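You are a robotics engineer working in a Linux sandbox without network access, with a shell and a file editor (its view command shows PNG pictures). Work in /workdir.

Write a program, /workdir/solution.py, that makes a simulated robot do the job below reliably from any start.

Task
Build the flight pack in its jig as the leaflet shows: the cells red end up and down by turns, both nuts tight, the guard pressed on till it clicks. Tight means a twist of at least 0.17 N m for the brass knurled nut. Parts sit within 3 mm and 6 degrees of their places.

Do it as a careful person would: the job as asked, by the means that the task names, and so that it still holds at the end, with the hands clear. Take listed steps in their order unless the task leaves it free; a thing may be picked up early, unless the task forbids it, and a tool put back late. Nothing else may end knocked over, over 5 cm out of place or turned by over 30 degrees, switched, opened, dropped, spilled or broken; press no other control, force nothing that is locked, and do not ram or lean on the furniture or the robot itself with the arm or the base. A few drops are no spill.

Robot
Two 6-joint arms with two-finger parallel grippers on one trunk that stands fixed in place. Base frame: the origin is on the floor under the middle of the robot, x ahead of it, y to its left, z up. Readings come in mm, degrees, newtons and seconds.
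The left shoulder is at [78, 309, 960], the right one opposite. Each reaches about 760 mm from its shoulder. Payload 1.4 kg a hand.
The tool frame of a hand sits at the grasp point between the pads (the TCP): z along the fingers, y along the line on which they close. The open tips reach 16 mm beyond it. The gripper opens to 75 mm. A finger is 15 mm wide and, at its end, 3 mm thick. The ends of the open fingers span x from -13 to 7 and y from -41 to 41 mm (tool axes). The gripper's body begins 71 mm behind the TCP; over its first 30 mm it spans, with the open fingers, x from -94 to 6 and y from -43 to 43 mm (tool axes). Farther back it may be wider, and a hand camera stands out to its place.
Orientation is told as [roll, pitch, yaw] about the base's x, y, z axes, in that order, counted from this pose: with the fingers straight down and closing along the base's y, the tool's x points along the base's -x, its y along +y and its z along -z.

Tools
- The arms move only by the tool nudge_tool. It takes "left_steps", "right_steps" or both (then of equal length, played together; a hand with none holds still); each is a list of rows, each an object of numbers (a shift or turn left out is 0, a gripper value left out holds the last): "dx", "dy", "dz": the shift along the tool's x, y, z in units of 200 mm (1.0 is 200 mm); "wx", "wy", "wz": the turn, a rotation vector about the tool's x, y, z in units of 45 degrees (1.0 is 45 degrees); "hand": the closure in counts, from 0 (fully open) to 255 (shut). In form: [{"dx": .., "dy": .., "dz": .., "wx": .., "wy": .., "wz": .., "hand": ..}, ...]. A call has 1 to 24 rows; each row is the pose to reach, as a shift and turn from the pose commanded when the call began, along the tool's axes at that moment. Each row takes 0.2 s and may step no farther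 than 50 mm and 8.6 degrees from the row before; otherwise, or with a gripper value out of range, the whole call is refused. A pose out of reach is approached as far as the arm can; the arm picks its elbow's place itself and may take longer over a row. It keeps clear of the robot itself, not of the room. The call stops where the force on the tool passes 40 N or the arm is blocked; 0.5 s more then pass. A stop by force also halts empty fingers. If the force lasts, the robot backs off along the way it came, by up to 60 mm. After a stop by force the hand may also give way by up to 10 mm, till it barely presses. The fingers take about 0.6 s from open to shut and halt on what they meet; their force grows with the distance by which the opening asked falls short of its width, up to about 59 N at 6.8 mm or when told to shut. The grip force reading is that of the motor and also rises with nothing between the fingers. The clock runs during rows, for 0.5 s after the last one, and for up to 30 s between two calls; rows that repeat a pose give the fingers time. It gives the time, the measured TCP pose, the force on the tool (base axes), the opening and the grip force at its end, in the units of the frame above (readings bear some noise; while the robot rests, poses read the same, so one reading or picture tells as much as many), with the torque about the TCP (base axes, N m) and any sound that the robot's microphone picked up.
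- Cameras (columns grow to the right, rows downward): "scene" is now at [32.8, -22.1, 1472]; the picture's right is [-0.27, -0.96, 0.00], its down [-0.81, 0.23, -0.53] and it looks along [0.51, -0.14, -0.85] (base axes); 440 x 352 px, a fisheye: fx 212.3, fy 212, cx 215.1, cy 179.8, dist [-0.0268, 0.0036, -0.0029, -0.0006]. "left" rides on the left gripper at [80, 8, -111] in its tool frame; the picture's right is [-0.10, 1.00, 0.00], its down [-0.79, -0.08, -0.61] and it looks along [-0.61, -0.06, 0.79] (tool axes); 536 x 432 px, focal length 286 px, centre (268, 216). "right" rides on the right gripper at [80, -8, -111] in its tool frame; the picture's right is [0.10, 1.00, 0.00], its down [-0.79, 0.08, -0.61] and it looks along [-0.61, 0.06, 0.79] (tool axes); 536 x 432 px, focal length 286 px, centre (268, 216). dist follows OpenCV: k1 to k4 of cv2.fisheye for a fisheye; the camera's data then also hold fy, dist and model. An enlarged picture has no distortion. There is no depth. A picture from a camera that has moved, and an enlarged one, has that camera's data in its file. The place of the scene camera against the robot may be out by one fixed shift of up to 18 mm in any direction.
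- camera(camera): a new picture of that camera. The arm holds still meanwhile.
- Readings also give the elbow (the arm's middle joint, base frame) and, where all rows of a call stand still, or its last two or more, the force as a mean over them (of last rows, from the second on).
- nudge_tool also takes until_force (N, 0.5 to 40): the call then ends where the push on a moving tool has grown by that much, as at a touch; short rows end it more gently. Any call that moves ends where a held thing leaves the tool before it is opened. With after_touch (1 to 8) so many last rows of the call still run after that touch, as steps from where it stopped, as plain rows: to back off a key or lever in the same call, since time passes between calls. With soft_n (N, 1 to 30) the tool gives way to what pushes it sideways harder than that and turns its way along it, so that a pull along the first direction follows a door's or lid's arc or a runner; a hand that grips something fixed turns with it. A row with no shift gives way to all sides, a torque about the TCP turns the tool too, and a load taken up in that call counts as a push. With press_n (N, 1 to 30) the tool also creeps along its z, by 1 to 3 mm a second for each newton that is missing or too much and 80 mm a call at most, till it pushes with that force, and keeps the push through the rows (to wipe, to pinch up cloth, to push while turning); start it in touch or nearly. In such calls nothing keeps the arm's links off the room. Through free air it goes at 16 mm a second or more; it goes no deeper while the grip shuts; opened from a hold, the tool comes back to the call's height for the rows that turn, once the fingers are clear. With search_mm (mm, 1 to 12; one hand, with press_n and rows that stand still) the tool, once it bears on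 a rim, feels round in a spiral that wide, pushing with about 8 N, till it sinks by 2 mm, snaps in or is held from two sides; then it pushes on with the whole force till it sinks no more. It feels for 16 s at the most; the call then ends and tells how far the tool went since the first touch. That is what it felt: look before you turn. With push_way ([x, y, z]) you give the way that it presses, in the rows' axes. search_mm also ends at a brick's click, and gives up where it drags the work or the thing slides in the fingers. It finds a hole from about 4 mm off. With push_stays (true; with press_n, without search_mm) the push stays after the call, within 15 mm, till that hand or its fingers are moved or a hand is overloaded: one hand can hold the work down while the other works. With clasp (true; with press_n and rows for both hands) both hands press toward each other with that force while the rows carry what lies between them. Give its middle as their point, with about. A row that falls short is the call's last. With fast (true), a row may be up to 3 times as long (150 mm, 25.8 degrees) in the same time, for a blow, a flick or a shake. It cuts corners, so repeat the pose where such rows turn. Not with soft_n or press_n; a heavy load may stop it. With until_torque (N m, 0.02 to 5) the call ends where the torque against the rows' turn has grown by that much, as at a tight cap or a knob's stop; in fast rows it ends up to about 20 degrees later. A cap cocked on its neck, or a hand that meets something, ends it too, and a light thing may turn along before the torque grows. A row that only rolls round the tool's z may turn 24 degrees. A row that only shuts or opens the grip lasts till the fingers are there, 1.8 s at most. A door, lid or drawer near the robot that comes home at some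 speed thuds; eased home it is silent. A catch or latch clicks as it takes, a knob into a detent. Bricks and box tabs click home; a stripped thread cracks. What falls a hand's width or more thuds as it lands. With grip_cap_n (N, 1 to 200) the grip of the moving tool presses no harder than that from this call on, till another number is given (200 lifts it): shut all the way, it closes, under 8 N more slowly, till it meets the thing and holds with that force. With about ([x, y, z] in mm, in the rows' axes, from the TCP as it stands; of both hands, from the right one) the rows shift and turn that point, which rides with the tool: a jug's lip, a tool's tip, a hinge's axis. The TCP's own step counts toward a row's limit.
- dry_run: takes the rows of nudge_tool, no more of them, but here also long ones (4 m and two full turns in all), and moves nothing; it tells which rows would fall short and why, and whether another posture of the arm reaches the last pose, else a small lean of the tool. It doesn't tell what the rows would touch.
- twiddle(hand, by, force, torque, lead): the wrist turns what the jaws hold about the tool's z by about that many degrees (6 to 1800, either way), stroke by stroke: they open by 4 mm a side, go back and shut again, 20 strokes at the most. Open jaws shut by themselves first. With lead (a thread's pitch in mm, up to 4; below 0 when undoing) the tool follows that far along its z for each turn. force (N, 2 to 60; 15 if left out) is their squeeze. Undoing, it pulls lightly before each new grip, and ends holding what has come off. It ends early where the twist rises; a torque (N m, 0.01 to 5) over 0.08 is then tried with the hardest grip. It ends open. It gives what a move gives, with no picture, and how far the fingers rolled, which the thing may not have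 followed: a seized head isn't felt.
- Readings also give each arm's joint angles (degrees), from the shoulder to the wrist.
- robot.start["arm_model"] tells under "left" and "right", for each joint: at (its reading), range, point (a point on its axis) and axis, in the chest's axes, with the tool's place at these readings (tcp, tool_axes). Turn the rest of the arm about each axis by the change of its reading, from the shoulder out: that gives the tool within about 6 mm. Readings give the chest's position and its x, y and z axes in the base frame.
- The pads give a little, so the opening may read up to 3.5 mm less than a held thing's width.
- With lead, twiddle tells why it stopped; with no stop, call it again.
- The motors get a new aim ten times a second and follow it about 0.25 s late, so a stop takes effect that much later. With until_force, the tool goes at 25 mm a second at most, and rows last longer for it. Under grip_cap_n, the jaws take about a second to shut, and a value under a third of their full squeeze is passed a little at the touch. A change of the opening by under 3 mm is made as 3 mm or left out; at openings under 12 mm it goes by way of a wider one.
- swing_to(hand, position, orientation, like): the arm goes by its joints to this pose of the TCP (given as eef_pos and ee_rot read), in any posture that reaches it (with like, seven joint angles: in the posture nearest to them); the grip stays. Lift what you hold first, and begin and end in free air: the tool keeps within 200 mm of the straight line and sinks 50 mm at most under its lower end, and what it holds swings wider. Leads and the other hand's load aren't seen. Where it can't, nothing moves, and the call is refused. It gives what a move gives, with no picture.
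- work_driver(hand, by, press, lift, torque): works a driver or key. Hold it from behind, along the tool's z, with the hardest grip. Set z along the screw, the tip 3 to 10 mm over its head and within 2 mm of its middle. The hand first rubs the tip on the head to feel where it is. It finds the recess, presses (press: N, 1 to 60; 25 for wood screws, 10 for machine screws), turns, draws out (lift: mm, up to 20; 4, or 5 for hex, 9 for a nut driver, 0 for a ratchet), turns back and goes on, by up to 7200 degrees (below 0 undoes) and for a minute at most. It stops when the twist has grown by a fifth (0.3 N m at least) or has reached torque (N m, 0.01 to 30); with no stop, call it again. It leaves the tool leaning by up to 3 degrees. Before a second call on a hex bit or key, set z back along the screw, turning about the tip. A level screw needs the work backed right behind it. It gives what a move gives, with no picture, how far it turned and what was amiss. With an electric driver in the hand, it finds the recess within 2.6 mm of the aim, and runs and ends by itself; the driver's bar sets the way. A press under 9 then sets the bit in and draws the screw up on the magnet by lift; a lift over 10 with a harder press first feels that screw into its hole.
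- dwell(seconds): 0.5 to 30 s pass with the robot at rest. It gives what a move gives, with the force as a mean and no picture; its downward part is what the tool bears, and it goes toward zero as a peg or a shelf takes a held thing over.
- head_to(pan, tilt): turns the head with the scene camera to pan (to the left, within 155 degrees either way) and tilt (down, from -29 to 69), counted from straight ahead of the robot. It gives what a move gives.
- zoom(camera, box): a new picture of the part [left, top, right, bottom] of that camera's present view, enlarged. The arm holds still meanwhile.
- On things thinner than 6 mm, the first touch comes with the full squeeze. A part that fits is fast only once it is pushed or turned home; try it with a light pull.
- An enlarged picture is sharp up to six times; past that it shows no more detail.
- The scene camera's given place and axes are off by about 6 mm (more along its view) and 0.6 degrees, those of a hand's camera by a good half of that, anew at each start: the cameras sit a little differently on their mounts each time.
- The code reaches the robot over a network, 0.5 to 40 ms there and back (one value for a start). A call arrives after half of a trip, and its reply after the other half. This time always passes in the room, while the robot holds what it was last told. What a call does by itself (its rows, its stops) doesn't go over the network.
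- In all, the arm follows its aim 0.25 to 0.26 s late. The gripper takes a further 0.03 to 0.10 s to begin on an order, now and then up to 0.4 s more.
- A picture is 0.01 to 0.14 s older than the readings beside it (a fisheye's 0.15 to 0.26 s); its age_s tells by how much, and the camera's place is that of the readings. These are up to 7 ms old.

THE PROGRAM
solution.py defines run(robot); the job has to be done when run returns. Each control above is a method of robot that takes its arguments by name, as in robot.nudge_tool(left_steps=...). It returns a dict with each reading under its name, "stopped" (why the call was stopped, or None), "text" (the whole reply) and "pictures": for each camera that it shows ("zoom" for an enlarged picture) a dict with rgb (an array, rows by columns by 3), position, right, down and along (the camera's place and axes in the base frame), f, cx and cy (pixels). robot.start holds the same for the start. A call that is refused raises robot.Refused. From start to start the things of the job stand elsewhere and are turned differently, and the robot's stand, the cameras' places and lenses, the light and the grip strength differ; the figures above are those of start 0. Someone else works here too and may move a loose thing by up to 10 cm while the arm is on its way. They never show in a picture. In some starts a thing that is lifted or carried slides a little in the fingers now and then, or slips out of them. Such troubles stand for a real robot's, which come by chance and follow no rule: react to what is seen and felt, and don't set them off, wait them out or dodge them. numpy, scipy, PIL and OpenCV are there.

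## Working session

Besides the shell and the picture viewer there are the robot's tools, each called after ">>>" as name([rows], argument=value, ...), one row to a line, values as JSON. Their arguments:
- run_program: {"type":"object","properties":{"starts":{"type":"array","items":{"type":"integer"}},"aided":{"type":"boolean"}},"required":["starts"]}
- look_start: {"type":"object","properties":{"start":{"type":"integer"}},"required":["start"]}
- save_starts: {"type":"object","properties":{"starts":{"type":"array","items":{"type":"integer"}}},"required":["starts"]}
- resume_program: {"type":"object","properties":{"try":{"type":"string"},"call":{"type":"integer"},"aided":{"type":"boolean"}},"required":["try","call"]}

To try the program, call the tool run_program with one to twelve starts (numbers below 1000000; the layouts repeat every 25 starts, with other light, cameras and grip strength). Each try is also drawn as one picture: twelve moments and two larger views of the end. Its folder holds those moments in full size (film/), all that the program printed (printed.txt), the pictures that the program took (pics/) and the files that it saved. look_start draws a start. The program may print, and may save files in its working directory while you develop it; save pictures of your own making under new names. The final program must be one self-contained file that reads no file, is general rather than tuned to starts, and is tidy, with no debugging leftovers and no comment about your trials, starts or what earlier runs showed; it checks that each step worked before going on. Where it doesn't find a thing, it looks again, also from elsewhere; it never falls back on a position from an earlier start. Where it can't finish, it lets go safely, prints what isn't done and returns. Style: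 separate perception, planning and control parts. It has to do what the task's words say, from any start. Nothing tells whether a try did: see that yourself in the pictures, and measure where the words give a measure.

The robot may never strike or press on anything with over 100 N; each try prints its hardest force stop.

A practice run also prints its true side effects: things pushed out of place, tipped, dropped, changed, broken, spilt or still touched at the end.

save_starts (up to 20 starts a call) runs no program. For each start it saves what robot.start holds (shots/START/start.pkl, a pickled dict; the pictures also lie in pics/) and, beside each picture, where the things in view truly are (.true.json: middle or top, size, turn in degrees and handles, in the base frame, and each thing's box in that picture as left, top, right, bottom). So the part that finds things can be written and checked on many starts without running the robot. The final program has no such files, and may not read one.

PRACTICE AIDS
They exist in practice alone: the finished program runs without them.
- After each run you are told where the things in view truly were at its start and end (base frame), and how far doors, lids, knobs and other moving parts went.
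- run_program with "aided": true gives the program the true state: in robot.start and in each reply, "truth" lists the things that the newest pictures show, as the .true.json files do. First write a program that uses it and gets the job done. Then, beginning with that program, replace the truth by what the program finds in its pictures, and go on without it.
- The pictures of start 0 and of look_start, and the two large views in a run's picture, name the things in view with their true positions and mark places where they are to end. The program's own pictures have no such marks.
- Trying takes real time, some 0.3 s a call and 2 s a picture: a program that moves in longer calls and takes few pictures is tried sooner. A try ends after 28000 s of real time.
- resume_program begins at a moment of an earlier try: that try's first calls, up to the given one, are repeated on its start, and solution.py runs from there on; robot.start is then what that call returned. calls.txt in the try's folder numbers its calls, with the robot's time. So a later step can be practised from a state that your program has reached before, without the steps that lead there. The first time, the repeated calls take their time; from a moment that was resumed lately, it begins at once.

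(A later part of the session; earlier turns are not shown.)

```bash
cd /workdir; cat src/b_shapes.py src/c_colours.py src/d_parts.py
```

```text
class Prism:
    """An upright box (half sizes hx, hy, corner radius r) or cylinder (radius r alone)."""

    def __init__(self, material, z0, z1, x=0.0, y=0.0, hx=None, hy=None, r=0.0, rims='tb', sides=True):
        self.material, self.z0, self.z1, self.x, self.y, self.r = material, z0, z1, x, y, r
        self.round = hx is None
        self.hx, self.hy = (r, r) if self.round else (hx, hy)
        self.rims, self.sides = rims, sides

    def outline(self, step):
        """Points and tangents along the outline, without the rounded corners of a box."""
        if self.round:
            count = max(12, int(round(2 * np.pi * self.r / step / 4)) * 4)
            a = (np.arange(count) + 0.5) * 2 * np.pi / count
            return self.r * np.c_[np.cos(a), np.sin(a)] + (self.x, self.y), np.c_[-np.sin(a), np.cos(a)]
        points, tangents = [], []
        for axis, half, other in ((0, self.hx, self.hy), (1, self.hy, self.hx)):
            along = stations(self.r - half, half - self.r, step)
            for side in (-other, other):
                p = np.c_[along, np.full(len(along), side)]
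                points.append(p if axis == 0 else p[:, ::-1])
                tangents.append(np.tile(np.eye(2)[axis], (len(along), 1)))
        return np.vstack(points) + (self.x, self.y), np.vstack(tangents)

    def skin(self, step):
        """Points spread over the surface."""
        x, y, z = (np.linspace(low, high, int((high - low) / step) + 2)
                   for low, high in ((-self.hx, self.hx), (-self.hy, self.hy), (self.z0, self.z1)))
        if self.round:
            rim, face = self.outline(step)[0], np.array(box_points(x, y))
            face = face[np.hypot(*face.T) < self.r]
        else:
            rim = np.array(box_points(x, y[[0, -1]]) + box_points(x[[0, -1]], y)) + (self.x, self.y)
            face = np.array(box_points(x[1:-1], y[1:-1])).reshape(-1, 2)
        rings = [(rim, height) for height in z] + [(face + (self.x, self.y), height) for height in z[[0, -1]]]
        return np.vstack([np.c_[xy, np.full(len(xy), height)] for xy, height in rings])

    def uprights(self):
        """Centres of the upright roundings, whose silhouettes depend on the view."""
        if self.round:
            return [(self.x, self.y, 0, 0)]
        return [(self.x + i * (self.hx - self.r), self.y + j * (self.hy - self.r), i, j)
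                for i in (-1, 1) for j in (-1, 1)]


def box_points(*spans):
    return list(itertools.product(*spans))


def stations(low, high, step):
    """Evenly spread positions between two ends; short stretches get them closer together."""
    length = high - low
    if length < 0.8:
        return np.zeros(0)
    count = int(round(max(length / (2 * step), min(length / step * 1.4, 8), 1)))
    return low + length * (np.arange(count) + 0.5) / count


def prism_table(prisms):
    return np.array([[p.x, p.y, p.hx, p.hy, p.z0, p.z1, p.round] for p in prisms], float).reshape(-1, 7)


def slab(origin, inverse_dir, low, high):
    a, b = (low - origin) * inverse_dir, (high - origin) * inverse_dir
    return np.minimum(a, b), np.maximum(a, b)


def prism_spans(table, origin, dirs):
    """Where rays enter and leave each prism, and through which face (0 x, 1 y, 2 end)."""
    x, y, hx, hy, z0, z1, is_round = table.T
    dx, dy, dz = dirs.T[:, :, None]
    x_in, x_out = slab(origin[0], 1 / dx, x - hx, x + hx)
    y_in, y_out = slab(origin[1], 1 / dy, y - hy, y + hy)
    k = is_round > 0
    if k.any():
        ox, oy = origin[0] - x[k], origin[1] - y[k]
        a, b = dx * dx + dy * dy, dx * ox + dy * oy
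        disc = b * b - a * (ox * ox + oy * oy - hx[k] ** 2)
        root = np.where(disc > 0, np.sqrt(np.abs(disc)), -1.0)
        x_in[:, k], x_out[:, k] = (-b - root) / a, (-b + root) / a
        y_in[:, k], y_out[:, k] = -np.inf, np.inf
    z_in, z_out = slab(origin[2], 1 / dz, z0, z1)
    t_in = np.maximum(np.maximum(x_in, y_in), z_in)
    t_out = np.minimum(np.minimum(x_out, y_out), z_out)
    return t_in, t_out, 2 * (t_in == z_in) + (t_in == y_in), 2 * (t_out == z_out) + (t_out == y_out)


class Shape:
    """Solid prisms; the holes pierce the first of them, the marks are painted on."""

    def __init__(self, solids, holes=(), marks=(), step=2.5):
        self.solids, self.holes, self.marks = list(solids), list(holes), list(marks)
        drawn = self.solids + self.marks
        self.table, self.hole_table = prism_table(drawn), prism_table(self.holes)
        self.materials = np.array([MATERIALS.index(p.material) for p in drawn])
        t = self.table
        self.low = np.r_[(t[:, :2] - t[:, 2:4]).min(0), t[:, 4].min()]
        self.high = np.r_[(t[:, :2] + t[:, 2:4]).max(0), t[:, 5].max()]
        self.corners = np.array(box_points(*zip(self.low, self.high)))
        points, tangents, self.upright = [], [], []
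        for p in drawn + self.holes:
            xy, tangent = p.outline(step)
            for z in [z for z, rim in ((p.z1, 't'), (p.z0, 'b')) if rim in p.rims]:
                points.append(np.c_[xy, np.full(len(xy), z)])
                tangents.append(np.c_[tangent, np.zeros(len(xy))])
            if p.sides:
                self.upright += [(*u, p.r, z) for u in p.uprights() for z in stations(p.z0, p.z1, step)]
        self.points, self.tangents = np.vstack(points), np.vstack(tangents)
        self.upright = np.array(self.upright).reshape(-1, 6)
        self.skin = np.vstack([p.skin(max(step, 4.0)) for p in self.solids])
        self.centre = (self.low + self.high) / 2

    def edges(self, eye):
        """Points and tangents of the edges for an eye at that place; the last item tells which count."""
        x, y, i, j, r, z = np.tile(self.upright, (2, 1)).T
        side = np.repeat([1, -1], len(self.upright))
        dx, dy = eye[0] - x, eye[1] - y
        a = np.arctan2(dy, dx) + side * np.arccos(np.clip(r / np.maximum(np.hypot(dx, dy), 1e-6), 0, 1))
        outer = (np.cos(a) * i >= 0) & (np.sin(a) * j >= 0)
        points = np.vstack([self.points, np.c_[x + r * np.cos(a), y + r * np.sin(a), z]])
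        tangents = np.vstack([self.tangents, np.tile(UP, (len(x), 1))])
        return points, tangents, np.r_[np.ones(len(self.points), bool), outer]

    def cast(self, origin, dirs):
        """Distance, material, face number and flatness of the first surface along each ray."""
        t_in, t_out, face, _ = prism_spans(self.table, origin, dirs)
        rows = np.arange(len(dirs))
        if self.holes:
            h_in, h_out, _, h_face = prism_spans(self.hole_table, origin, dirs)
            inside = (h_in <= t_in[:, :1] + 0.01) & (t_in[:, :1] < h_out)
            which, through = inside.argmax(1), inside.any(1)
            t_in[:, 0] = np.where(through, h_out[rows, which], t_in[:, 0])
            face[:, 0] = np.where(through, h_face[rows, which] + 4, face[:, 0])
        t_in[(t_in >= t_out - 0.005) | (t_in < 0)] = np.inf
        first = t_in.argmin(1)
        face = face[rows, first]
        return t_in[rows, first], self.materials[first], first * 8 + face, face % 4 >= 2


class Hull:
    """A convex piece of the gripper; its edges are those of its silhouette."""

    def __init__(self, points, step=1.5):
        self.corners = np.array(points, float)
        hull = ConvexHull(self.corners)
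        self.planes = np.unique(hull.equations.round(5), axis=0)
        self.low, self.high = self.corners.min(0), self.corners.max(0)
        rows = []
        for i, j in itertools.combinations(range(len(points)), 2):
            faces = [k for k, face in enumerate(hull.simplices) if i in face and j in face]
            if len(faces) == 2:
                a, b = self.corners[[i, j]]
                rows += [np.r_[a + unit(b - a) * s, unit(b - a), hull.equations[faces].ravel()]
                         for s in stations(0, np.linalg.norm(b - a), step)]
        self.points, self.tangents, self.face_a, self.face_b = np.split(np.array(rows), [3, 6, 10], axis=1)

    def edges(self, eye):
        return self.points, self.tangents, (self.face_a @ np.r_[eye, 1]) * (self.face_b @ np.r_[eye, 1]) < 0

    def cast(self, origin, dirs):
        slope = dirs @ self.planes[:, :3].T
        t = -(self.planes[:, :3] @ origin + self.planes[:, 3]) / np.where(slope == 0, 1e-12, slope)
        t_in = np.where(slope < 0, t, -np.inf).max(1)
        t_out = np.where(slope >= 0, t, np.inf).min(1)
        zeros = np.zeros(len(dirs), int)
        return np.where((t_in < t_out) & (t_in > 0), t_in, np.inf), zeros + MATERIALS.index('robot'), zeros, zeros > 0


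class Body(Frame):
    def __init__(self, name, shape, local, parent=None):
        super().__init__(local, parent)
        self.name, self.shape = name, shape

    @property
    def centre(self):
        return apply(self.world, self.shape.centre)

    @property
    def outline(self):
        return apply(self.world, self.shape.corners)

    @property
    def skin(self):
        return apply(self.world, self.shape.skin)

    def lies_on(self, other):
        planes = ConvexHull(other.outline[:, :2], qhull_options='QJ').equations
        over = self.skin[(self.skin[:, :2] @ planes[:, :2].T + planes[:, 2]).max(1) < 0]
        return len(over) > 0 and over[:, 2].min() > other.outline[:, 2].min() + 3


# Colour of each material on a level and on an upright face, in a picture where the table top reads 200.
COLOURS = dict(
    table=((200, 200, 200), (150, 150, 150)), robot=((24, 24, 24), (24, 24, 24)), black=((43, 45, 50), (19, 20, 21)),
    grey=((108, 114, 124), (50, 50, 52)), white=((190, 190, 190), (135, 137, 136)),
    steel=((148, 146, 143), (106, 105, 106)), wood=((184, 168, 132), (102, 89, 63)), red=((166, 34, 29), (104, 21, 18)),
    orange=((206, 98, 34), (105, 44, 13)), green=((32, 99, 42), (18, 55, 24)), yellow=((201, 169, 41), (132, 106, 12)),
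    copper=((160, 118, 38), (100, 72, 24)), gold=((95, 72, 26), (70, 52, 20)), blue=((79, 98, 121), (40, 50, 63)),
    teal=((32, 118, 100), (30, 84, 69)), brass=((146, 104, 31), (122, 92, 34)))
MATERIALS = list(COLOURS)

POSTS = (-75.0, 75.0)
POCKETS = [(i - 2.5) * 21.5 for i in range(6)]
RACK_HOLES = box_points((-52.0, 0.0, 52.0), (-28.0, 28.0))
CONNECTOR_X = 26.0
POST_TOP = 93.0


def bar(material, height):
    return Prism(material, 0, height, hx=84, hy=13.5, r=3)


def post_holes(radius, height):
    return [Prism(None, 0, height, x=x, r=radius, sides=False) for x in POSTS]


def patch(material, z, **outline):
    return Prism(material, z - 0.1, z + 0.05, rims='t', sides=False, **outline)


# Each shape has its long axis along x, its red end toward -x and its underside at z = 0.
SHAPES = dict(
    jig=Shape([Prism('grey', 5.5, 14.5, hx=94, hy=24, r=4), Prism('wood', 0, 5.5, hx=109.8, hy=34)],
              [Prism(None, 5.5, 14.5, hx=84.6, hy=14.1, sides=False)],
              [patch('red', 14.55, x=-90, hx=3.9, hy=20), Prism('red', 5.8, 14.1, x=-79, y=-24, hx=13, hy=0.1)]),
    rack=Shape([Prism('wood', 0, 19.6, hx=74, hy=48)],
               [Prism(None, 4, 19.6, x=x, y=y, r=10.1, rims='t', sides=False) for x, y in RACK_HOLES], step=4),
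    stand=Shape([Prism('wood', 0, 3.4, hx=62, hy=20)] + [Prism('wood', 3.4, 13.4, x=x, hx=3.9, hy=17.9)
                                                         for x in (-50, 50)], step=4),
    shell=Shape([bar('black', 23.9)] + [Prism(m, 23.9, 54.5, x=x, r=4.45) for m, x in zip(('red', 'steel'), POSTS)]
                + [Prism('steel', 54.5, POST_TOP, x=x, r=2.5, rims='') for x in POSTS],
                [Prism(None, 4, 23.9, x=x, r=9.56, rims='t', sides=False) for x in POCKETS],
                [Prism(('red', 'white')[i % 2], 11.6, 22, x=x, y=y, hx=6.1, hy=0.1)
                 for i, x in enumerate(POCKETS) for y in (-13.5, 13.5)]
                + [patch('gold', 4.05, x=x, r=4.9) for x in POCKETS]),
    cell=Shape([Prism('teal', 0, 52.7, r=9), Prism('red', 52.7, 63.9, r=9, rims='t'),
                Prism('steel', 63.9, 65, r=4.4, rims='t', sides=False)],
               marks=[Prism('steel', -0.05, 0.1, r=7.2, rims='b', sides=False)]),
    spacer=Shape([bar('orange', 9.8)],
                 [Prism(None, 0, 9.8, x=x, r=9.74, sides=False) for x in POCKETS] + post_holes(2.83, 9.8)),
    board=Shape([bar('green', 1.8), Prism('yellow', 1.8, 12, x=CONNECTOR_X, hx=10.5, hy=6.6, r=1.5, rims='b'),
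                 Prism('yellow', 12, 19.4, x=CONNECTOR_X, hx=7.8, hy=4, r=1.5, rims='t')], post_holes(2.87, 1.8),
                [patch('copper', 1.8, x=x, y=-9.3, hx=17.1, hy=1.7) for x in (-43, 0, 43)]),
    cover=Shape([bar('blue', 9.7)],
                post_holes(2.72, 9.7) + [Prism(None, 0, 9.7, x=CONNECTOR_X, hx=11.64, hy=7.64, sides=False)]),
    nut=Shape([Prism('brass', 4.5, 12.5, r=11.5, rims='b'), Prism('brass', 4.5, 13, r=11, rims='t', sides=False),
               Prism('brass', 0, 4.5, r=6.5, rims='b', sides=False)],
              marks=[patch('black', 13, r=2.8), Prism('black', -0.05, 0.1, r=2.8, rims='b', sides=False)], step=1.2),
    guard=Shape([Prism('red', 0, 14.1, hx=10.4, hy=6.6, r=2)],
                [Prism(None, 0, 12, hx=8.4, hy=4.6, rims='b', sides=False)], step=1.5),
    leaflet=Shape([Prism('table', 0, 290, y=5, hx=220, hy=5)], step=14))

# How many times a shape looks the same in a full turn about its z; 0 for a round one.
SYMMETRY = dict(jig=1, rack=2, stand=2, shell=1, cell=0, spacer=2, board=1, cover=1, nut=0, guard=2)


def resting(name, turn):
    """The pose of a shape that is turned over like that and lies on the plane z = 0, its middle over the origin."""
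    shape, axes = SHAPES[name], rot(np.array(turn) * DEG)
    middle = axes @ shape.centre
    return pose((-middle[0], -middle[1], -(shape.corners @ axes.T)[:, 2].min()), axes)


UPRIGHT, OVER, SIDEWAYS, ENDWAYS = (0, 0, 0), (180, 0, 0), (90, 0, 0), (0, 90, 0)
RESTS = dict(shell=[UPRIGHT], spacer=[UPRIGHT], board=[UPRIGHT], cover=[UPRIGHT], cell=[UPRIGHT, OVER, SIDEWAYS],
             nut=[UPRIGHT, OVER, SIDEWAYS], guard=[UPRIGHT, OVER, SIDEWAYS, ENDWAYS])
STOCK = dict(shell=1, board=1, spacer=1, cover=1, cell=6, nut=2, guard=1)


def distinct_yaws(name, rest, step_deg):
    """Turns about the vertical that give a resting shape all its different looks."""
    count = SYMMETRY[name] if rest in (UPRIGHT, OVER) else 1
    return np.arange(0, 360 / count if count else 1, step_deg) * DEG


class Slot:
    """Where a kind of part goes on its base, how far above that it first meets the base, the play that it has
    there, and the height from which it is brought down."""

    def __init__(self, name, local, entry, play, rise):
        self.name, self.local, self.entry, self.play, self.rise = name, local, entry, play, rise


COVER_TOP = 81.0
THREAD_LENGTH, THREAD_PITCH = 4.7, 0.8
SHELL_SLOT = Slot('shell', pose((0, 0, 6)), 9, 0.6, 28)
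CELL_SLOTS = [Slot('cell', pose((x, 0, 4)) @ resting('cell', rest), 19.9, 0.55, 76)
              for first, rest in ((0, UPRIGHT), (1, OVER)) for x in POCKETS[first::2]]
PLATE_SLOTS = [Slot(name, pose((0, 0, level)), POST_TOP - level, 1.0, POST_TOP - level + 18)
               for name, level in (('spacer', 55), ('board', 69), ('cover', 71))]
NUT_SLOTS = [Slot('nut', pose((x, 0, COVER_TOP + THREAD_LENGTH)), POST_TOP - COVER_TOP - THREAD_LENGTH, 1.0, 26)
             for x in POSTS]
GUARD_SLOT = Slot('guard', pose((CONNECTOR_X, 0, COVER_TOP)), 7.4, 0.6, 26)
SLOTS = [SHELL_SLOT, *CELL_SLOTS, *PLATE_SLOTS, *NUT_SLOTS, GUARD_SLOT]


def finger_piece(sections, sign):
    """Sections give z, the front and back x, and the thickness at front and back."""
    return Hull([(x, sign * t, z) for z, front, back, thick, thin in sections
                 for x, t in ((front, 0), (front, thick), (back, 0), (back, thin))])


FINGER_SECTIONS = [(16, 6.2, -5.8, 2.7, 2.2), (-12.8, 7.8, -26.5, 6.4, 2.5), (-42, 8.6, -46, 17.7, 5),
                   (-68, 9.3, -100, 27.8, 14)]
FINGER_HULLS = {sign: [finger_piece(FINGER_SECTIONS[k:k + 2], sign) for k in range(3)] for sign in (-1, 1)}
PALM_HULLS = [
    Hull(box_points((-96, 10), (-46, 46), (-105, -67))),
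    Hull(box_points((-80, -8), (-36, 36), (-200, -105))),
    Hull([(x, y, z) for x, z in ((64, -92), (100, -120), (82, -146), (0, -130), (0, -110)) for y in (-30, 30)])]
```

```bash
cd /workdir; cat src/e_fit.py src/f_find.py
```

```text
# ======================================================================================
# Perception
# ======================================================================================

TABLE_Z = 740.0
DARK = 14.0
PALETTE = np.array(list(COLOURS.values()), np.float32)
TO_TONE = np.array([[0.3, 0.5, 0.2], [1, -1, 0], [-0.5, -0.5, 1]], np.float32)


def tone(rgb):
    """Logarithmic brightness and two colour ratios."""
    return np.log(np.maximum(rgb, 0) + DARK) @ TO_TONE.T


def likeness(seen, expected):
    """How well tones match, from 0 to 1; shade changes brightness and weakens colour."""
    colour = expected[..., 1:]
    strength = np.linalg.norm(colour, axis=-1)
    way = colour / np.maximum(strength, 1e-3)[..., None]
    miss = seen[..., 1:] - colour
    along = (miss * way).sum(-1)
    across = (miss * miss).sum(-1) - along * along
    cost = (((seen[..., 0] - expected[..., 0]) / 0.55) ** 2 + (along / (0.13 + 0.28 * strength)) ** 2
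            + across / (0.11 + 0.09 * strength) ** 2)
    return 1 / (1 + cost / 3) ** 2


def table_colour(rgb):
    """The commonest bright, nearly neutral colour of a picture."""
    pixels = rgb[::4, ::4].reshape(-1, 3).astype(np.float32)
    t = tone(pixels)
    keep = (t[:, 0] > np.percentile(t[:, 0], 60)) & (np.abs(t[:, 1]) < 0.3) & (np.abs(t[:, 2]) < 0.3)
    return np.median(pixels[keep], axis=0) if keep.sum() > 50 else np.full(3, 170.0, np.float32)


def camera_pose(picture):
    return pose(picture['position'], orthonormal(np.array([picture[k] for k in ('right', 'down', 'along')]).T))


class View:
    """A white-balanced picture and the frame of its camera."""

    def __init__(self, picture, camera):
        self.camera, self.f = camera, picture['f']
        self.centre = np.array([picture['cx'], picture['cy']]) - 0.5
        self.size = np.array(picture['rgb'].shape[1::-1])
        self.raw = picture['rgb']
        self.balance(table_colour(self.raw))

    def balance(self, white):
        self.rgb = self.raw.astype(np.float32) * (200 / np.asarray(white, np.float32))

    def project(self, points):
        local = apply(inverse(self.camera.world), points)
        return self.centre + self.f * local[..., :2] / np.maximum(local[..., 2:], 1.0)

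    def rays(self, pixels):
        flat = (pixels - self.centre) / self.f
        return unit(np.concatenate([flat, np.ones_like(flat[..., :1])], -1) @ self.camera.world[:3, :3].T)

    def at_height(self, pixels, z):
        eye, rays = self.camera.world[:3, 3], self.rays(np.asarray(pixels, float))
        return eye + rays * (z - eye[2]) / rays[..., 2:]

    def inside(self, pixels, border):
        return ((pixels > border) & (pixels < self.size - 1 - border)).all(-1)

    def sample(self, pixels, image=None):
        return cv2.remap(self.rgb if image is None else image, pixels.astype(np.float32), None, cv2.INTER_LINEAR,
                         borderMode=cv2.BORDER_REPLICATE)


def cast(bodies, eye, rays):
    """The first surface along each ray: distance, material, face, flatness and body number."""
    depth = np.where(rays[:, 2] < -0.01, (TABLE_Z - eye[2]) / np.minimum(rays[:, 2], -0.01), 1e4)
    material, face = np.zeros(len(rays), int), np.zeros(len(rays), int)
    level, owner = np.ones(len(rays), bool), np.full(len(rays), -1)
    for number, body in enumerate(bodies):
        back = inverse(body.world)
        origin, dirs = apply(back, eye), rays @ back[:3, :3].T + 1e-9
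        near, far = slab(origin, 1 / dirs, body.shape.low, body.shape.high)
        near, far = near.max(1), far.min(1)
        k = np.flatnonzero((near < far) & (near < depth) & (far > 0))
        if len(k):
            t, m, f, flat = body.shape.cast(origin, dirs[k])
            won = t < depth[k]
            k = k[won]
            depth[k], material[k], face[k], level[k] = t[won], m[won], f[won] + 1000 * (number + 1), flat[won]
            owner[k] = number
    return depth, material, face, level, owner


class Edges:
    """The visible edge points of some bodies in one view, with the colours expected on both sides."""

    def __init__(self, view, targets, bodies):
        self.view, self.targets = view, targets
        eye = view.camera.world[:3, 3]
        points, tangents, owner, index = [], [], [], []
        for number, body in enumerate(targets):
            p, t, counts = body.shape.edges(apply(inverse(body.world), eye))
            points.append(apply(body.world, p[counts]))
            tangents.append(t[counts] @ body.world[:3, :3].T)
            owner.append(np.full(counts.sum(), number))
            index.append(np.flatnonzero(counts))
        self.points, tangents = np.vstack(points), np.vstack(tangents)
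        self.owner, self.index = np.concatenate(owner), np.concatenate(index)
        self.pixels = view.project(self.points)
        along = view.project(self.points + tangents * 0.1) - self.pixels
        self.normals = unit(along)[:, ::-1] * (1, -1)
        self.length = np.linalg.norm(along, axis=1) * 10
        self.keep(view.inside(self.pixels, 4))
        distance = np.linalg.norm(self.points - eye, axis=1)
        self.keep(cast(bodies, eye, unit(self.points - eye))[0] > distance - 0.5)
        offsets = np.array([-2.6, -0.7, 0.7, 2.6])
        beside = self.pixels[:, None] + self.normals[:, None] * offsets[:, None]
        _, material, face, level, _ = (a.reshape(-1, 4) for a in cast(bodies, eye, view.rays(beside).reshape(-1, 3)))
        self.material, self.level = material[:, [0, 3]], level[:, [0, 3]]
        self.tones = tone(PALETTE[self.material, 1 - self.level])
        contrast = np.linalg.norm(self.tones[:, 1] - self.tones[:, 0], axis=1)
        kind = material * 2 + level
        clean = (kind[:, 0] == kind[:, 1]) & (kind[:, 2] == kind[:, 3])
        crease = self.material[:, 0] == self.material[:, 1]
        self.weight = np.where(clean, 1, 0.15) * np.where(crease, 0.5, 1) * np.clip(self.length, 0.2, 1)
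        by_robot = (self.material == MATERIALS.index('robot')).any(1)
        of_robot = np.array([isinstance(body.shape, Hull) for body in targets])[self.owner]
        self.keep((contrast > 0.12) & (face[:, 1] != face[:, 2]) & (of_robot | ~by_robot))

    def keep(self, mask):
        for name, value in list(vars(self).items()):
            if isinstance(value, np.ndarray):
                setattr(self, name, value[mask])

    def __len__(self):
        return len(self.points)

    def scores(self, before, after, tones):
        """How much a step between two tones looks like the expected edge, from 0 to 1."""
        step, wanted = after - before, tones[..., 1, :] - tones[..., 0, :]
        size = np.linalg.norm(step, axis=-1) + 1e-6
        cosine = (step * wanted).sum(-1) / (size * np.linalg.norm(wanted, axis=-1))
        a, b = likeness(before, tones[..., 0, :]), likeness(after, tones[..., 1, :])
        match = np.sqrt(np.maximum(a, b) * (0.1 + 0.9 * np.minimum(a, b)))
        return match * np.clip(0.45 + 0.55 * cosine, 0.05, 1) * size / (size + 0.15)

    def search(self, reach):
        """Edge candidates along each normal: their offsets in pixels and their scores."""
        steps = np.arange(-reach - 4, reach + 4.01, 0.5)
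        line = self.pixels[:, None] + self.normals[:, None] * steps[:, None]
        sideways = (self.normals[:, ::-1] * (1, -1))[:, None]
        rgb = sum(self.view.sample(line + sideways * k) for k in (-1.2, 0, 1.2)) / 3
        tones = tone(rgb)
        n = len(steps)
        before = (tones[:, 2:n - 14] + tones[:, 4:n - 12]) / 2
        after = (tones[:, 12:n - 4] + tones[:, 14:n - 2]) / 2
        slope = 2 * (rgb[:, 8:n - 6] - rgb[:, 6:n - 8]) + 2 * (rgb[:, 9:n - 5] - rgb[:, 5:n - 9]) \
            + (rgb[:, 10:n - 4] - rgb[:, 4:n - 10])
        slope = np.linalg.norm(slope, axis=-1)
        left, middle, right = slope[:, :-2], slope[:, 1:-1], slope[:, 2:]
        peak = (middle >= left) & (middle > right) & (middle > 18)
        score = np.where(peak, self.scores(before, after, self.tones[:, None]), 0)
        offset = steps[8:n - 8] + 0.25 * (right - left) / np.maximum(2 * middle - left - right, 1e-6)
        best = np.argsort(-score, axis=1)[:, :4]
        self.score = np.take_along_axis(score, best, 1)
        self.offset = np.where(self.score > 0, np.take_along_axis(offset, best, 1), 1e3)

    def pull(self):
        """Pixels that each point moves along its normal for each mm of shift in the world."""
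        camera = self.view.camera.world
        local = apply(inverse(camera), self.points)
        slant = (self.normals * local[:, :2]).sum(1) / local[:, 2]
        return (np.c_[self.normals, -slant] * self.view.f / local[:, 2:]) @ camera[:3, :3].T

    def jacobian(self, frames):
        pull = self.pull()
        out = np.zeros((len(self), 6 * len(frames)))
        for k, frame in enumerate(frames):
            sign = np.array([float(frame in body.chain()) for body in self.targets])[self.owner]
            sign -= frame in self.view.camera.chain()
            world = frame.world
            moment = np.cross(self.points - world[:3, 3], pull)
            out[:, 6 * k:6 * k + 6] = sign[:, None] * np.c_[pull @ world[:3, :3], moment @ world[:3, :3]]
        return out

    def choose(self, predicted, width):
        """The likeliest candidate of each point: its offset and the trust in it."""
        fit = self.score / (1 + ((self.offset - predicted[:, None]) / width) ** 2) ** 2
        best = fit.argmax(1)[:, None]
        return np.take_along_axis(self.offset, best, 1)[:, 0], np.take_along_axis(fit, best, 1)[:, 0]

    def best_shift(self, reach):
        """The shift of all points in the picture, up to so many pixels, that suits the edges best."""
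        stride = max(1.5, reach / 14)
        tones = tone(cv2.GaussianBlur(self.view.rgb, (0, 0), 0.5 * stride))
        k = np.linspace(0, len(self) - 1, min(len(self), 260)).astype(int)
        grid = np.arange(-reach, reach + 0.1, stride)
        shifts = np.stack(np.meshgrid(grid, grid), -1).reshape(-1, 2)
        spots, gap = self.pixels[k, None] + shifts, self.normals[k, None] * (1 + 0.6 * stride)
        score = self.scores(self.view.sample(spots - gap, tones), self.view.sample(spots + gap, tones),
                            self.tones[k, None])
        ways = (np.arctan2(*self.normals[k].T) // (np.pi / 4)).astype(int) % 4
        total = (1 / np.sqrt(np.bincount(ways)[ways])) @ score
        return shifts[np.argmax(total * (1 - 0.1 * (shifts ** 2).sum(1) / reach ** 2))]


class Fit:
    """Moves the free frames, within their spreads, till the bodies' edges lie on those in the views."""

    NOISE = 1.0

    def __init__(self, views, targets, bodies, free):
        self.views, self.targets, self.bodies = views, targets, bodies
        self.frames = list(free)
        self.prior = [frame.local if frame.home is None else frame.home for frame in self.frames]
        self.stiffness = np.diag(1 / np.concatenate([free[frame] for frame in self.frames]) ** 2)
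        self.information = self.stiffness
        self.edges = []

    def move(self, step):
        for k, frame in enumerate(self.frames):
            frame.local = nudged(frame.local, step[6 * k:6 * k + 6])

    def solve(self, jacobian, offset, weight):
        strain = np.concatenate([twist_between(p, f.local) for p, f in zip(self.prior, self.frames)])
        weighted = jacobian.T * (weight / self.NOISE ** 2)
        self.information = weighted @ jacobian + self.stiffness
        return np.linalg.solve(self.information, weighted @ offset - self.stiffness @ strain)

    def coarse(self, reach_mm, targets=None, views=None):
        """Brings the targets near their place in each view by a plain search in the picture."""
        rows, offsets = [], []
        for view in views or self.views:
            edges = Edges(view, targets or self.targets, self.bodies)
            if len(edges) > 12:
                scale = np.median(np.linalg.norm(edges.pull(), axis=1))
                rows.append(edges.jacobian(self.frames))
                offsets.append(edges.normals @ edges.best_shift(min(reach_mm * scale, 120)))
        if rows:
            offset = np.concatenate(offsets)
            self.move(self.solve(np.vstack(rows), offset, np.full(len(offset), 2 / len(offset))))
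        return self

    def refine(self, *reaches):
        """One round of edge search for each reach in pixels."""
        for reach in reaches:
            self.edges = [e for e in (Edges(view, self.targets, self.bodies) for view in self.views) if len(e)]
            if not self.edges:
                break
            for edges in self.edges:
                edges.search(reach)
            blocks = [edges.jacobian(self.frames) for edges in self.edges]
            jacobian, weight = np.vstack(blocks), np.concatenate([e.weight for e in self.edges])
            step = np.zeros(jacobian.shape[1])
            for width in np.geomspace(reach, max(0.9, reach / 6), 7):
                chosen = [e.choose(block @ step, width) for e, block in zip(self.edges, blocks)]
                offset, trust = (np.concatenate(c) for c in zip(*chosen))
                step = self.solve(jacobian, offset, weight * trust / max(1, width / 2) ** 2)
            for edges, block in zip(self.edges, blocks):
                edges.found, edges.trust = edges.choose(block @ step, 1.5)
                edges.miss = edges.found - block @ step
            self.move(step)
        return self

    def support(self, body, views=None):
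        """The share of a body's visible edge that was found where the fit has it, and its point count."""
        found = total = 0.0
        for edges in self.edges:
            if views is None or edges.view in views:
                mine = edges.owner == self.targets.index(body)
                found += edges.weight[mine] @ (edges.trust[mine] > 0.16)
                total += edges.weight[mine].sum()
        return found / max(total, 1e-6), total

    def covariance(self, frame):
        k = 6 * self.frames.index(frame)
        return np.linalg.inv(self.information)[k:k + 6, k:k + 6]


SORTED_MATERIALS = ('table', 'black', 'grey', 'wood', 'red', 'orange', 'green', 'yellow', 'blue', 'teal', 'brass')
LOOKALIKES = dict(brass=('wood', 'gold', 'copper', 'yellow', 'orange'), red=('orange',), blue=('grey',),
                  green=('teal',), teal=('green',), black=('grey',))


def image_grid(view, stride):
    columns, rows = (np.arange(0, size, stride) + (stride - 1) / 2 for size in view.size // stride * stride)
    return np.stack(np.meshgrid(columns, rows), -1)


class Map:
    """Where each material shows in some views, as seen from above; what known bodies explain is left out."""

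    CELL = 2.0

    def __init__(self, views):
        self.views = views
        self.xy = np.stack(np.meshgrid(np.arange(280, 790, self.CELL), np.arange(-620, 620, self.CELL),
                                       indexing='ij'), -1)
        palette = tone(np.array([COLOURS[name][0] for name in SORTED_MATERIALS], np.float32))
        self.chances, self.layers = [], {}
        for view in views:
            chance = likeness(tone(view.sample(image_grid(view, 2)))[:, :, None], palette) ** 2
            self.chances.append(chance / (chance.sum(-1, keepdims=True) + 0.003))

    def explain(self, bodies):
        self.layers = {}
        for view, chance in zip(self.views, self.chances):
            rays = view.rays(image_grid(view, 2)).reshape(-1, 3)
            _, material, _, _, owner = cast(bodies, view.camera.world[:3, 3], rays)
            material = np.where(owner >= 0, material, -1).reshape(chance.shape[:2])
            for k, name in enumerate(SORTED_MATERIALS):
                explained = np.isin(material, [MATERIALS.index(m) for m in (name, 'robot', *LOOKALIKES.get(name, ()))])
                chance[..., k] *= cv2.dilate(explained.astype(np.uint8), np.ones((3, 3))) == 0

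    def brightness(self, points):
        light = np.full(points.shape[:2], np.nan)
        for view in self.views:
            pixels = view.project(points)
            light = np.where(view.inside(pixels, 0), tone(view.sample(pixels))[..., 0], light)
        return light

    def front_edge(self, start):
        """The x at which the table's bright top ends, from a start on it toward the robot."""
        x, y = np.arange(-60, -300, -3.0), np.arange(-300, 301, 6.0)
        light = self.brightness(start + np.array(box_points(x, y, [0])).reshape(len(x), -1, 3))
        light = np.percentile(np.nan_to_num(light), 80, axis=1)
        return start[0] + x[np.argmax(np.r_[light[:-1] < np.median(light[:20]) - 0.2, True])]

    def dark_line(self, start, way, across, length, turns, slides):
        """The nearest marked dark line on the table from a start; it runs square to the way, give or take the turns."""
        along, lines = np.arange(-length / 2, length / 2, 6.0), []
        for turn, slide in itertools.product(turns, slides):
            axes = rot(UP * (way + turn))
            points = start + np.array(box_points(across, along + slide, [0])) @ axes.T
            light = self.brightness(points.reshape(len(across), -1, 3))
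            dip = np.nan_to_num(np.clip(np.minimum(light[:-8], light[8:]) - light[4:-4], -0.05, 0.15)).mean(1)
            lines += [(d, a, pose(start + axes @ (a, slide, 0), axes)) for d, a in zip(dip, across[4:-4])]
        strongest = max(line[0] for line in lines)
        nearest = min(a for d, a, _ in lines if d >= 0.6 * strongest)
        return max((line for line in lines if line[1] <= nearest + 8), key=lambda line: line[0])[2]

    def layer(self, name, height):
        if (name, height) not in self.layers:
            points = np.dstack([self.xy, np.full(self.xy.shape[:2], TABLE_Z + height)])
            out = np.zeros(self.xy.shape[:2], np.float32)
            for view, chance in zip(self.views, self.chances):
                pixels = view.project(points)
                plane = np.ascontiguousarray(chance[..., SORTED_MATERIALS.index(name)])
                out = np.maximum(out, view.sample((pixels - 0.5) / 2, plane) * view.inside(pixels, 0))
            self.layers[name, height] = out
        return self.layers[name, height]

    def stencils(self, shape, rest):
        """Weights for each material and height of a shape seen from above, with a margin that counts against it."""
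        half = int(np.linalg.norm(apply(rest, shape.corners)[:, :2], axis=1).max() / self.CELL) + 5
        line = np.arange(-half, half + 1) * self.CELL
        spots = np.stack(np.meshgrid(line, line, [0.0], indexing='ij'), -1).reshape(-1, 3)
        eye, back = UP * 5000, inverse(rest)
        depth, material, _, _ = shape.cast(apply(back, eye), unit(spots - eye) @ back[:3, :3].T + 1e-9)
        hit = np.isfinite(depth).reshape(len(line), -1)
        height = np.round((5000 - np.minimum(depth, 5000)) / 5).reshape(hit.shape) * 5
        masks = {}
        for name in SORTED_MATERIALS:
            mine = hit & (material.reshape(hit.shape) == MATERIALS.index(name))
            for z in np.unique(height[mine]):
                if (mine & (height == z)).sum() >= min(10, hit.sum() / 4):
                    masks[name, z] = (mine & (height == z)).astype(np.float32)
        if shape is SHAPES['cell'] and abs(rest[2, 2]) > 0.5:
            for name, z in (('teal', 8), ('teal', 26), ('teal', 44), ('red', 58)):
                masks[name, round(apply(rest, UP * z)[2])] = hit.astype(np.float32)
        total = sum(np.sqrt(mask.sum()) for mask in masks.values())
        out = {key: mask / np.sqrt(mask.sum()) / total for key, mask in masks.items()}
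        main = max(masks, key=lambda key: masks[key].sum())
        margin = (cv2.dilate(masks[main], np.ones((7, 7))) > 0) & (cv2.dilate(masks[main], np.ones((3, 3))) == 0)
        margin &= ~hit | (material.reshape(hit.shape) != MATERIALS.index(main[0]))
        out[main] = out[main] - 0.6 * margin / max(margin.sum(), 1)
        return out

    def candidates(self, shape, rest, yaws, count):
        """The likeliest places of a shape that rests in that way, with their scores."""
        stencils = self.stencils(shape, rest)
        best, best_yaw = np.full(self.xy.shape[:2], -1.0), np.zeros(self.xy.shape[:2])
        for yaw in yaws:
            score = 0
            for key, stencil in stencils.items():
                middle = (len(stencil) - 1) / 2
                turn = cv2.getRotationMatrix2D((middle, middle), yaw / DEG, 1)
                turned = cv2.warpAffine(stencil.astype(np.float32), turn, stencil.shape)
                score = score + cv2.filter2D(self.layer(*key), -1, turned, borderType=cv2.BORDER_CONSTANT)
            best_yaw[score > best] = yaw
            best = np.maximum(best, score)
        found = []
        for _ in range(count):
            at = np.unravel_index(best.argmax(), best.shape)
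            if best[at] < 0.08:
                break
            found.append((best[at], flat_pose(*self.xy[at], TABLE_Z, best_yaw[at]) @ rest))
            best[np.linalg.norm(self.xy - self.xy[at], axis=-1) < 14] = -1
        return found


def agreement(body, views, bodies):
    """How well the colours inside a body's outline match it, from 0 to 1; each material has a say."""
    match, materials = [], []
    for view in views:
        corners = view.project(body.outline)
        low, high = np.maximum(corners.min(0), 0), np.minimum(corners.max(0), view.size - 1)
        if (high - low).min() > 3:
            stride = max(1.0, np.sqrt(np.prod(high - low) / 5000))
            grid = np.stack(np.meshgrid(*(np.arange(a, b, stride) for a, b in zip(low, high))), -1)
            _, material, _, level, owner = cast(bodies, view.camera.world[:3, 3], view.rays(grid).reshape(-1, 3))
            expected = PALETTE[material, 1 - level]
            mine = owner == bodies.index(body)
            match.append(likeness(tone(view.sample(grid)).reshape(-1, 3), tone(expected))[mine])
            materials.append(material[mine])
    if not sum(map(len, match)):
        return 0.0
    match, materials = np.concatenate(match), np.concatenate(materials)
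    return float(np.average(match, weights=np.bincount(materials)[materials] ** -0.5))
```

```bash
cd /workdir; cat src/g_scene.py src/h_kin.py
```

```text
FLAT = spread((6, 6, 0.01), (0.01, 0.01, 6))
PROPPED = spread((6, 6, 0.5), (3, 4, 6))


class Trouble(Exception):
    """A step did not work out as planned."""


def fisheye_pixels(picture, directions):
    """Where directions in a fisheye camera's axes show in its picture."""
    across = np.hypot(directions[:, 0], directions[:, 1])
    angle = np.arctan2(across, directions[:, 2])
    radius = angle * (1 + sum(k * angle ** (2 * i + 2) for i, k in enumerate(picture['dist'])))
    flat = directions[:, :2] * (radius / np.maximum(across, 1e-9))[:, None]
    return flat * (picture['f'], picture['fy']) + (picture['cx'], picture['cy'])


def zoom_box(pixels, size, least):
    """A box of the picture's proportions round some pixels, at least that wide and inside the picture."""
    size = np.asarray(size, float)
    low, high = np.clip(pixels.min(0), 0, size), np.clip(pixels.max(0), 0, size)
    half = size / 2 * min(1, max(((high - low) / size).max(), least / size[0]))
    middle = np.clip((low + high) / 2, half, size - half)
    return [int(v) for v in np.r_[middle - half, middle + half]]


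def support_plane(under, half):
    """Slopes and height of the lowest plane over some points and over the table, for a foot of these half sizes."""
    if not len(under):
        return np.zeros(3)
    under = np.vstack([under, box_points((-half[0], half[0]), (-half[1], half[1]), [0])])
    steepest = 0.4 if half[0] > 30 else 0.1
    return linprog([0, 0, 1], -np.c_[under[:, :2], np.ones(len(under))], -under[:, 2],
                   bounds=[(-steepest, steepest), (-0.1, 0.1), (0, None)]).x


def perches(body, eye, others):
    """The poses along a line of sight in which a body rests on other things; the last is that on the bare table."""
    axes, size = levelled(body.world[:3, :3]), body.shape.high - body.shape.low
    along = axes[:, np.argmax(size * (np.abs(axes[2]) < 0.5))]
    turn = rot(UP * np.arctan2(along[1], along[0]))
    half = np.abs(turn.T @ axes) @ size / 2
    points = np.vstack([np.zeros((0, 3))] + [other.skin for other in others])
    ray = (body.centre - eye) / (body.centre - eye)[2]

    def placed(height, slopes=(0, 0)):
        tipped = turn @ rot(np.arctan([slopes[1], -slopes[0], 0])) @ turn.T @ axes
        return pose(eye + ray * (TABLE_Z + height + half[2] - eye[2]) - tipped @ body.shape.centre, tipped)

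    found = []
    for height in np.arange(99, 2, -3.0) if others else []:
        under = (points - apply(placed(height), body.shape.centre) * (1, 1, 0) - UP * TABLE_Z) @ turn
        *slopes, level = support_plane(under[(np.abs(under[:, :2]) < half[:2] - 1).all(1)], half)
        if abs(level - height) < 1.8:
            found.append(placed(level, slopes))
    return found + [placed(0)]


def variants(body):
    """Poses that could be taken for a body's own from afar."""
    if body.name in ('nut', 'guard'):
        turns = [rot(UP * yaw) @ resting(body.name, rest)[:3, :3]
                 for rest in RESTS[body.name] for yaw in distinct_yaws(body.name, rest, 30)]
    else:
        flip = rot((np.pi, 0, 0) if body.name == 'cell' else (0, 0, np.pi))
        turns = [body.world[:3, :3], body.world[:3, :3] @ flip]
    return [pose(body.centre - axes @ body.shape.centre, axes) for axes in turns]


def grounded(body):
    """The pose of a body that has sunk straight down and lies flat on the table."""
    return perches(body, body.centre + UP * 500, [])[-1]


def is_propped(body, height=1.0):
    return body.centre[2] > apply(grounded(body), body.shape.centre)[2] + height


class Scene:
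    """What is known of the things on the table, and the head camera that looks at them."""

    TILT_DEG = 58
    LIKELY, SURE = 0.25, 0.5

    def __init__(self, robot):
        self.robot = robot
        self.bodies, self.walls, self.leaflet, self.front = [], [], None, None
        self.lens = self.head = self.camera = self.jig = self.rack = None
        self.stale = False

    def named(self, name):
        return [body for body in self.bodies if body.name == name]

    def loose(self, name=None):
        return [body for body in self.bodies
                if body.parent is None and body.name in STOCK and name in (None, body.name)]

    def base_for(self, slot):
        """The frame that a slot is given in; the shell's place in the jig stands in for the shell till it is there."""
        if slot is SHELL_SLOT:
            return self.jig
        seated = [shell for shell in self.named('shell') if shell.parent is self.jig]
        return seated[0] if seated else Frame(SHELL_SLOT.local, self.jig)

    def aim_head(self):
        self.robot.head_to(pan=0, tilt=self.TILT_DEG)
        self.robot.dwell(seconds=1)
        self.lens = self.robot.camera(camera='scene')['pictures']['scene']
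        given = camera_pose(self.lens)
        self.head = Frame(pose(given[:3, 3]))
        self.camera = Frame(pose(axes=given[:3, :3]), self.head)

    def view(self, points, least=74):
        """An enlarged picture from the head that holds these points."""
        pixels = fisheye_pixels(self.lens, apply(inverse(self.camera.world), points))
        box = zoom_box(pixels, self.lens['rgb'].shape[1::-1], least)
        return View(self.robot.zoom(camera='scene', box=box)['pictures']['zoom'], self.camera)

    def close_view(self, body):
        return self.view(np.vstack([body.outline + shift for shift in box_points((-15, 15), (-15, 15), [0])]))

    def overview(self):
        """A map from enlarged pictures of the whole table."""
        return Map([self.view(np.array(box_points((340, 740), (y - 170, y + 170), [TABLE_Z])))
                    for y in (-330, 0, 330)])

    def settle(self, body, views, freedom, hiding=()):
        """Fits one body to the views and tells how well it is borne out, from 0 to 1."""
        bodies, parent = [*(b for b in self.bodies if b is not body), *hiding, body], body.parent
        stand = Frame(pose(body.centre, rot(UP * yaw_of(body.world))))
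        body.attach(stand)
        fit = Fit(views, [body], bodies, {stand: freedom}).coarse(14).refine(8, 5, 3, 2)
        body.attach(parent)
        share, count = fit.support(body)
        return share * min(1, count / 20) * agreement(body, views, bodies)

    def best_of(self, name, places, views, hiding=(), slide=True):
        """The body of that kind that the views bear out best near one of the places, and how well."""
        best = (0.0, None)
        for place in places:
            body = Body(name, SHAPES[name], place)
            seeing = [view for view in views if view.inside(view.project(body.centre), 0)] or views
            for body.local in perches(body, seeing[0].camera.world[:3, 3], self.bodies) if slide else [place]:
                propped = is_propped(body) or name == 'board'
                quality = self.settle(body, views, PROPPED if propped else FLAT, hiding)
                quality *= 0.88 if propped and slide else 1
                quality *= 1 if body.world[2, 2] > 0.7 or name == 'cell' else 0.92
                if quality > best[0]:
                    best = (quality, Body(name, body.shape, body.local))
        return best

    def rough_finds(self, name, chart, hiding=()):
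        """Bodies of that kind that a map suggests, with how well they are borne out."""
        found = []
        for rest in RESTS.get(name, [UPRIGHT])[:2 if name in ('nut', 'guard') else 3]:
            yaws = distinct_yaws(name, rest, 5 if SHAPES[name].high[0] > 30 else 12)
            candidates = chart.candidates(SHAPES[name], resting(name, rest), yaws, 3)
            found += [self.best_of(name, [place], chart.views, hiding, name in STOCK)
                      for score, place in candidates if score > 0.7 * candidates[0][0]]
        return sorted((find for find in found if find[0] > 0.08), key=lambda find: -find[0])

    def find(self, name, chart, hints=(), hiding=()):
        """Adds the best supported new part of that kind, if any; the head looks closely at each likely place."""
        best = (self.LIKELY, None)
        for place in hints:
            views = [self.close_view(Body(name, SHAPES[name], place))]
            best = max(best, self.best_of(name, [place], views, slide=False), key=lambda find: find[0])
        tried = []
        for _, body in self.rough_finds(name, chart, hiding) if best[0] < self.SURE else []:
            if len(tried) < 3 and all(np.linalg.norm(body.centre - centre) > 8 for centre in tried):
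                tried.append(body.centre)
                views = chart.views if hiding else [self.close_view(body)]
                best = max(best, self.best_of(name, variants(body), views, hiding), key=lambda find: find[0])
                if best[0] > self.SURE:
                    break
        if best[1] is not None:
            self.bodies.append(best[1])
            chart.explain([best[1]])
        return best[1]

    def fill_rack(self, views):
        """A cell for each hole of the rack that shows one, the right way up."""
        cells = [Body('cell', SHAPES['cell'], self.rack.world @ pose((x, y, 4))) for x, y in RACK_HOLES]
        self.bodies += cells
        scores = {}
        for cell in cells:
            options = [cell.local @ resting('cell', rest) for rest in (UPRIGHT, OVER)]
            both = []
            for cell.local in options:
                both.append(agreement(cell, views, self.bodies))
            cell.local, scores[cell] = options[int(np.argmax(both))], max(both)
            if scores[cell] < 0.3:
                self.bodies.remove(cell)
        while len(self.named('cell')) > STOCK['cell']:
            self.bodies.remove(min(self.loose('cell'), key=scores.get))

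    def take_stock(self, chart, slot=None):
        """Finds all loose parts anew, also in the slot at hand; one that the head cannot see keeps its place."""
        before = self.loose()
        self.bodies = [body for body in self.bodies if body not in before]
        self.fill_rack(chart.views)
        chart.explain(self.bodies)
        for name, count in STOCK.items():
            hints = []
            if slot is not None and slot.name == name:
                place = self.base_for(slot).world @ slot.local
                hints = [shifted(place, UP * height) for height in (0, slot.entry / 2, slot.entry)]
            while len(self.named(name)) < count and self.find(name, chart, hints):
                hints = []
        for body in before:
            if len(self.named(body.name)) < STOCK[body.name] and self.is_hidden(body):
                self.bodies.append(body)
        for board in self.loose('board'):
            others = [body for body in self.bodies if body is not board]
            places = perches(board, self.camera.world[:3, 3], others)
            if board.local[2, 3] < TABLE_Z + 30:
                board.local = next(place for place in places if place[2, 3] < TABLE_Z + 30)
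        self.stale = False

    def is_hidden(self, body):
        eye = self.camera.world[:3, 3]
        rays = body.skin - eye
        return np.mean(cast(self.bodies, eye, unit(rays))[0] < np.linalg.norm(rays, axis=1) - 5) > 0.5

    def survey(self):
        """Finds the fixtures, the parts and the edges of the room, and corrects the head camera's height and tilt."""
        chart = self.overview()
        for name in ('jig', 'rack', 'stand'):
            found = [body for quality, body in self.rough_finds(name, chart)[:1] if quality > self.LIKELY]
            self.bodies += found
            chart.explain(found)
        if not (self.named('jig') and self.named('rack')):
            raise Trouble('the jig or the rack was not found')
        self.jig, self.rack = self.bodies[:2]
        self.take_stock(chart)
        self.adjust(chart.views)
        self.find_room(chart)

    def adjust(self, views):
        free = {self.head: spread((0.01, 0.01, 12), (0.6, 0.6, 0.01))}
        for body in self.bodies:
            if body.name == 'cell' and body.lies_on(self.rack):
                body.attach(self.rack)
            else:
                free[body] = lying_spread((PROPPED if is_propped(body) else FLAT) * (3, 3, 1, 1, 1, 1), body.world)
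        Fit(views, self.bodies, self.bodies, free).refine(5, 3, 2, 2)
        for cell in self.named('cell'):
            cell.attach(None)

    def find_room(self, chart):
        """The walls of the corner and the leaflet show as dark lines where they meet the table."""
        jig = self.jig.world[:3, 3]
        self.walls = [chart.dark_line(jig, way * DEG, np.arange(280, 500, 2.5), 260, [0], [way * 6.5])
                      for way in (-45, 45)]
        foot = chart.dark_line(jig, 0, np.arange(90, 240, 2.0), 430, np.arange(-6, 6.1) * DEG, np.arange(-40, 41, 10))
        self.leaflet = Body('leaflet', SHAPES['leaflet'], foot @ flat_pose(0, 0, 0, -90 * DEG))
        self.front = chart.front_edge(jig)
# ======================================================================================
# Planning
# ======================================================================================

MOVING_JOINTS = [0, 1, 3, 4, 5, 6]


def skew(v):
    return np.array([[0, -v[2], v[1]], [v[2], 0, -v[0]], [-v[1], v[0], 0]])


class Kinematics:
    """Forward and inverse kinematics of one arm, in the terms of its readings."""

    def __init__(self, start, side):
        model = start['arm_model'][side]
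        chest = pose(start['chest position'], orthonormal(np.array(start['chest axes']).T))
        self.zero = np.array(model['at'])[MOVING_JOINTS] * DEG
        self.limits = np.array(model['range'])[MOVING_JOINTS] * DEG
        self.points = apply(chest, np.array(model['point'])[MOVING_JOINTS])
        self.axes = unit(np.array(model['axis'])[MOVING_JOINTS] @ chest[:3, :3].T)
        self.tool = chest @ pose(model['tcp'], orthonormal(np.array(model['tool_axes']).T))
        tool, points, axes = self.chain(np.array([0, 0, 90, 90, 90, 0]) * DEG)
        self.base = points[0]
        self.signs = np.sign([axes[0, 2], axes[4, 0], axes[5, 2]])
        wrist = np.r_[points[5, :2], points[4, 2]]
        self.wrist = apply(inverse(tool), wrist)
        self.shoulder = np.array([points[1, 0] - self.base[0], points[1, 2]])
        self.upper = points[2, 2] - points[1, 2]
        fore = points[3] - points[2]
        self.fore, self.fore_angle = np.hypot(fore[0], fore[2]), np.arctan2(fore[0], fore[2])
        self.link = points[3, 2] - wrist[2]

    def chain(self, q):
        t, points, axes = np.eye(4), [], []
        for point, axis, angle in zip(self.points, self.axes, q - self.zero):
            points.append(apply(t, point))
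            axes.append(t[:3, :3] @ axis)
            k = skew(axis)
            turn = np.eye(3) + np.sin(angle) * k + (1 - np.cos(angle)) * k @ k
            t = t @ pose(point - turn @ point, turn)
        return t @ self.tool, np.array(points), np.array(axes)

    def forward(self, q):
        return self.chain(q)[0]

    def jacobian(self, q):
        """Shift and turn of the tool along the base axes for each joint."""
        tool, points, axes = self.chain(q)
        return np.vstack([np.cross(axes, tool[:3, 3] - points).T, axes.T])

    def solve(self, tools):
        """Joint angles for one or many tool poses, and the angle left to the nearest limit."""
        axes = tools[..., :3, :3]
        wrist = tools[..., :3, 3] + axes @ self.wrist
        dx, dy = wrist[..., 0] - self.base[0], wrist[..., 1] - self.base[1]
        swing = np.arctan2(dy, dx)
        m = axes @ FINGERS_DOWN
        c, s = np.cos(swing)[..., None], np.sin(swing)[..., None]
        row0, row1 = c * m[..., 0, :] + s * m[..., 1, :], c * m[..., 1, :] - s * m[..., 0, :]
        pitch = np.arctan2(row0[..., 2], m[..., 2, 2])
        side = np.arcsin(np.clip(-row1[..., 2], -1, 1))
        roll = np.arctan2(row1[..., 0], row1[..., 1])
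        r = np.hypot(dx, dy) + self.link * np.sin(pitch) - self.shoulder[0]
        z = wrist[..., 2] + self.link * np.cos(pitch) - self.shoulder[1]
        cosine = (r * r + z * z - self.upper ** 2 - self.fore ** 2) / (2 * self.upper * self.fore)
        bend = np.arccos(np.clip(cosine, -1, 1))
        q2 = np.arctan2(r, z) - np.arctan2(self.fore * np.sin(bend), self.upper + self.fore * np.cos(bend))
        q3 = bend - self.fore_angle + np.pi / 2
        q = np.stack([self.signs[0] * swing, q2, q3, pitch + np.pi - q2 - q3, np.pi / 2 + self.signs[1] * side,
                      self.signs[2] * roll], -1)
        room = np.minimum(q - self.limits[:, 0], self.limits[:, 1] - q).min(-1)
        return q, np.minimum(room, np.where(cosine < 1, (bend - 14 * DEG) / 2, 1 - cosine - 7 * DEG))

    def exact(self, tool):
        q = self.solve(tool)[0]
        for _ in range(2):
            at = self.forward(q)
            miss = np.r_[tool[:3, 3] - at[:3, 3], 200 * rotvec(tool[:3, :3] @ at[:3, :3].T)]
            j = self.jacobian(q) * np.repeat([1, 200], 3)[:, None]
            q = q + np.linalg.solve(j.T @ j + 20 * np.eye(6), j.T @ miss)
        return q



    def fused(self, angles, tool):
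        """The posture that suits both the rounded joint readings and the rounded pose reading."""
        scale = 1 / spread(0.1, 0.04)
        j = self.jacobian(angles) * scale[:, None]
        miss = displacement(self.forward(angles), tool) * scale
        return angles + np.linalg.solve(j.T @ j + np.eye(6) / (0.04 * DEG) ** 2, j.T @ miss)
```

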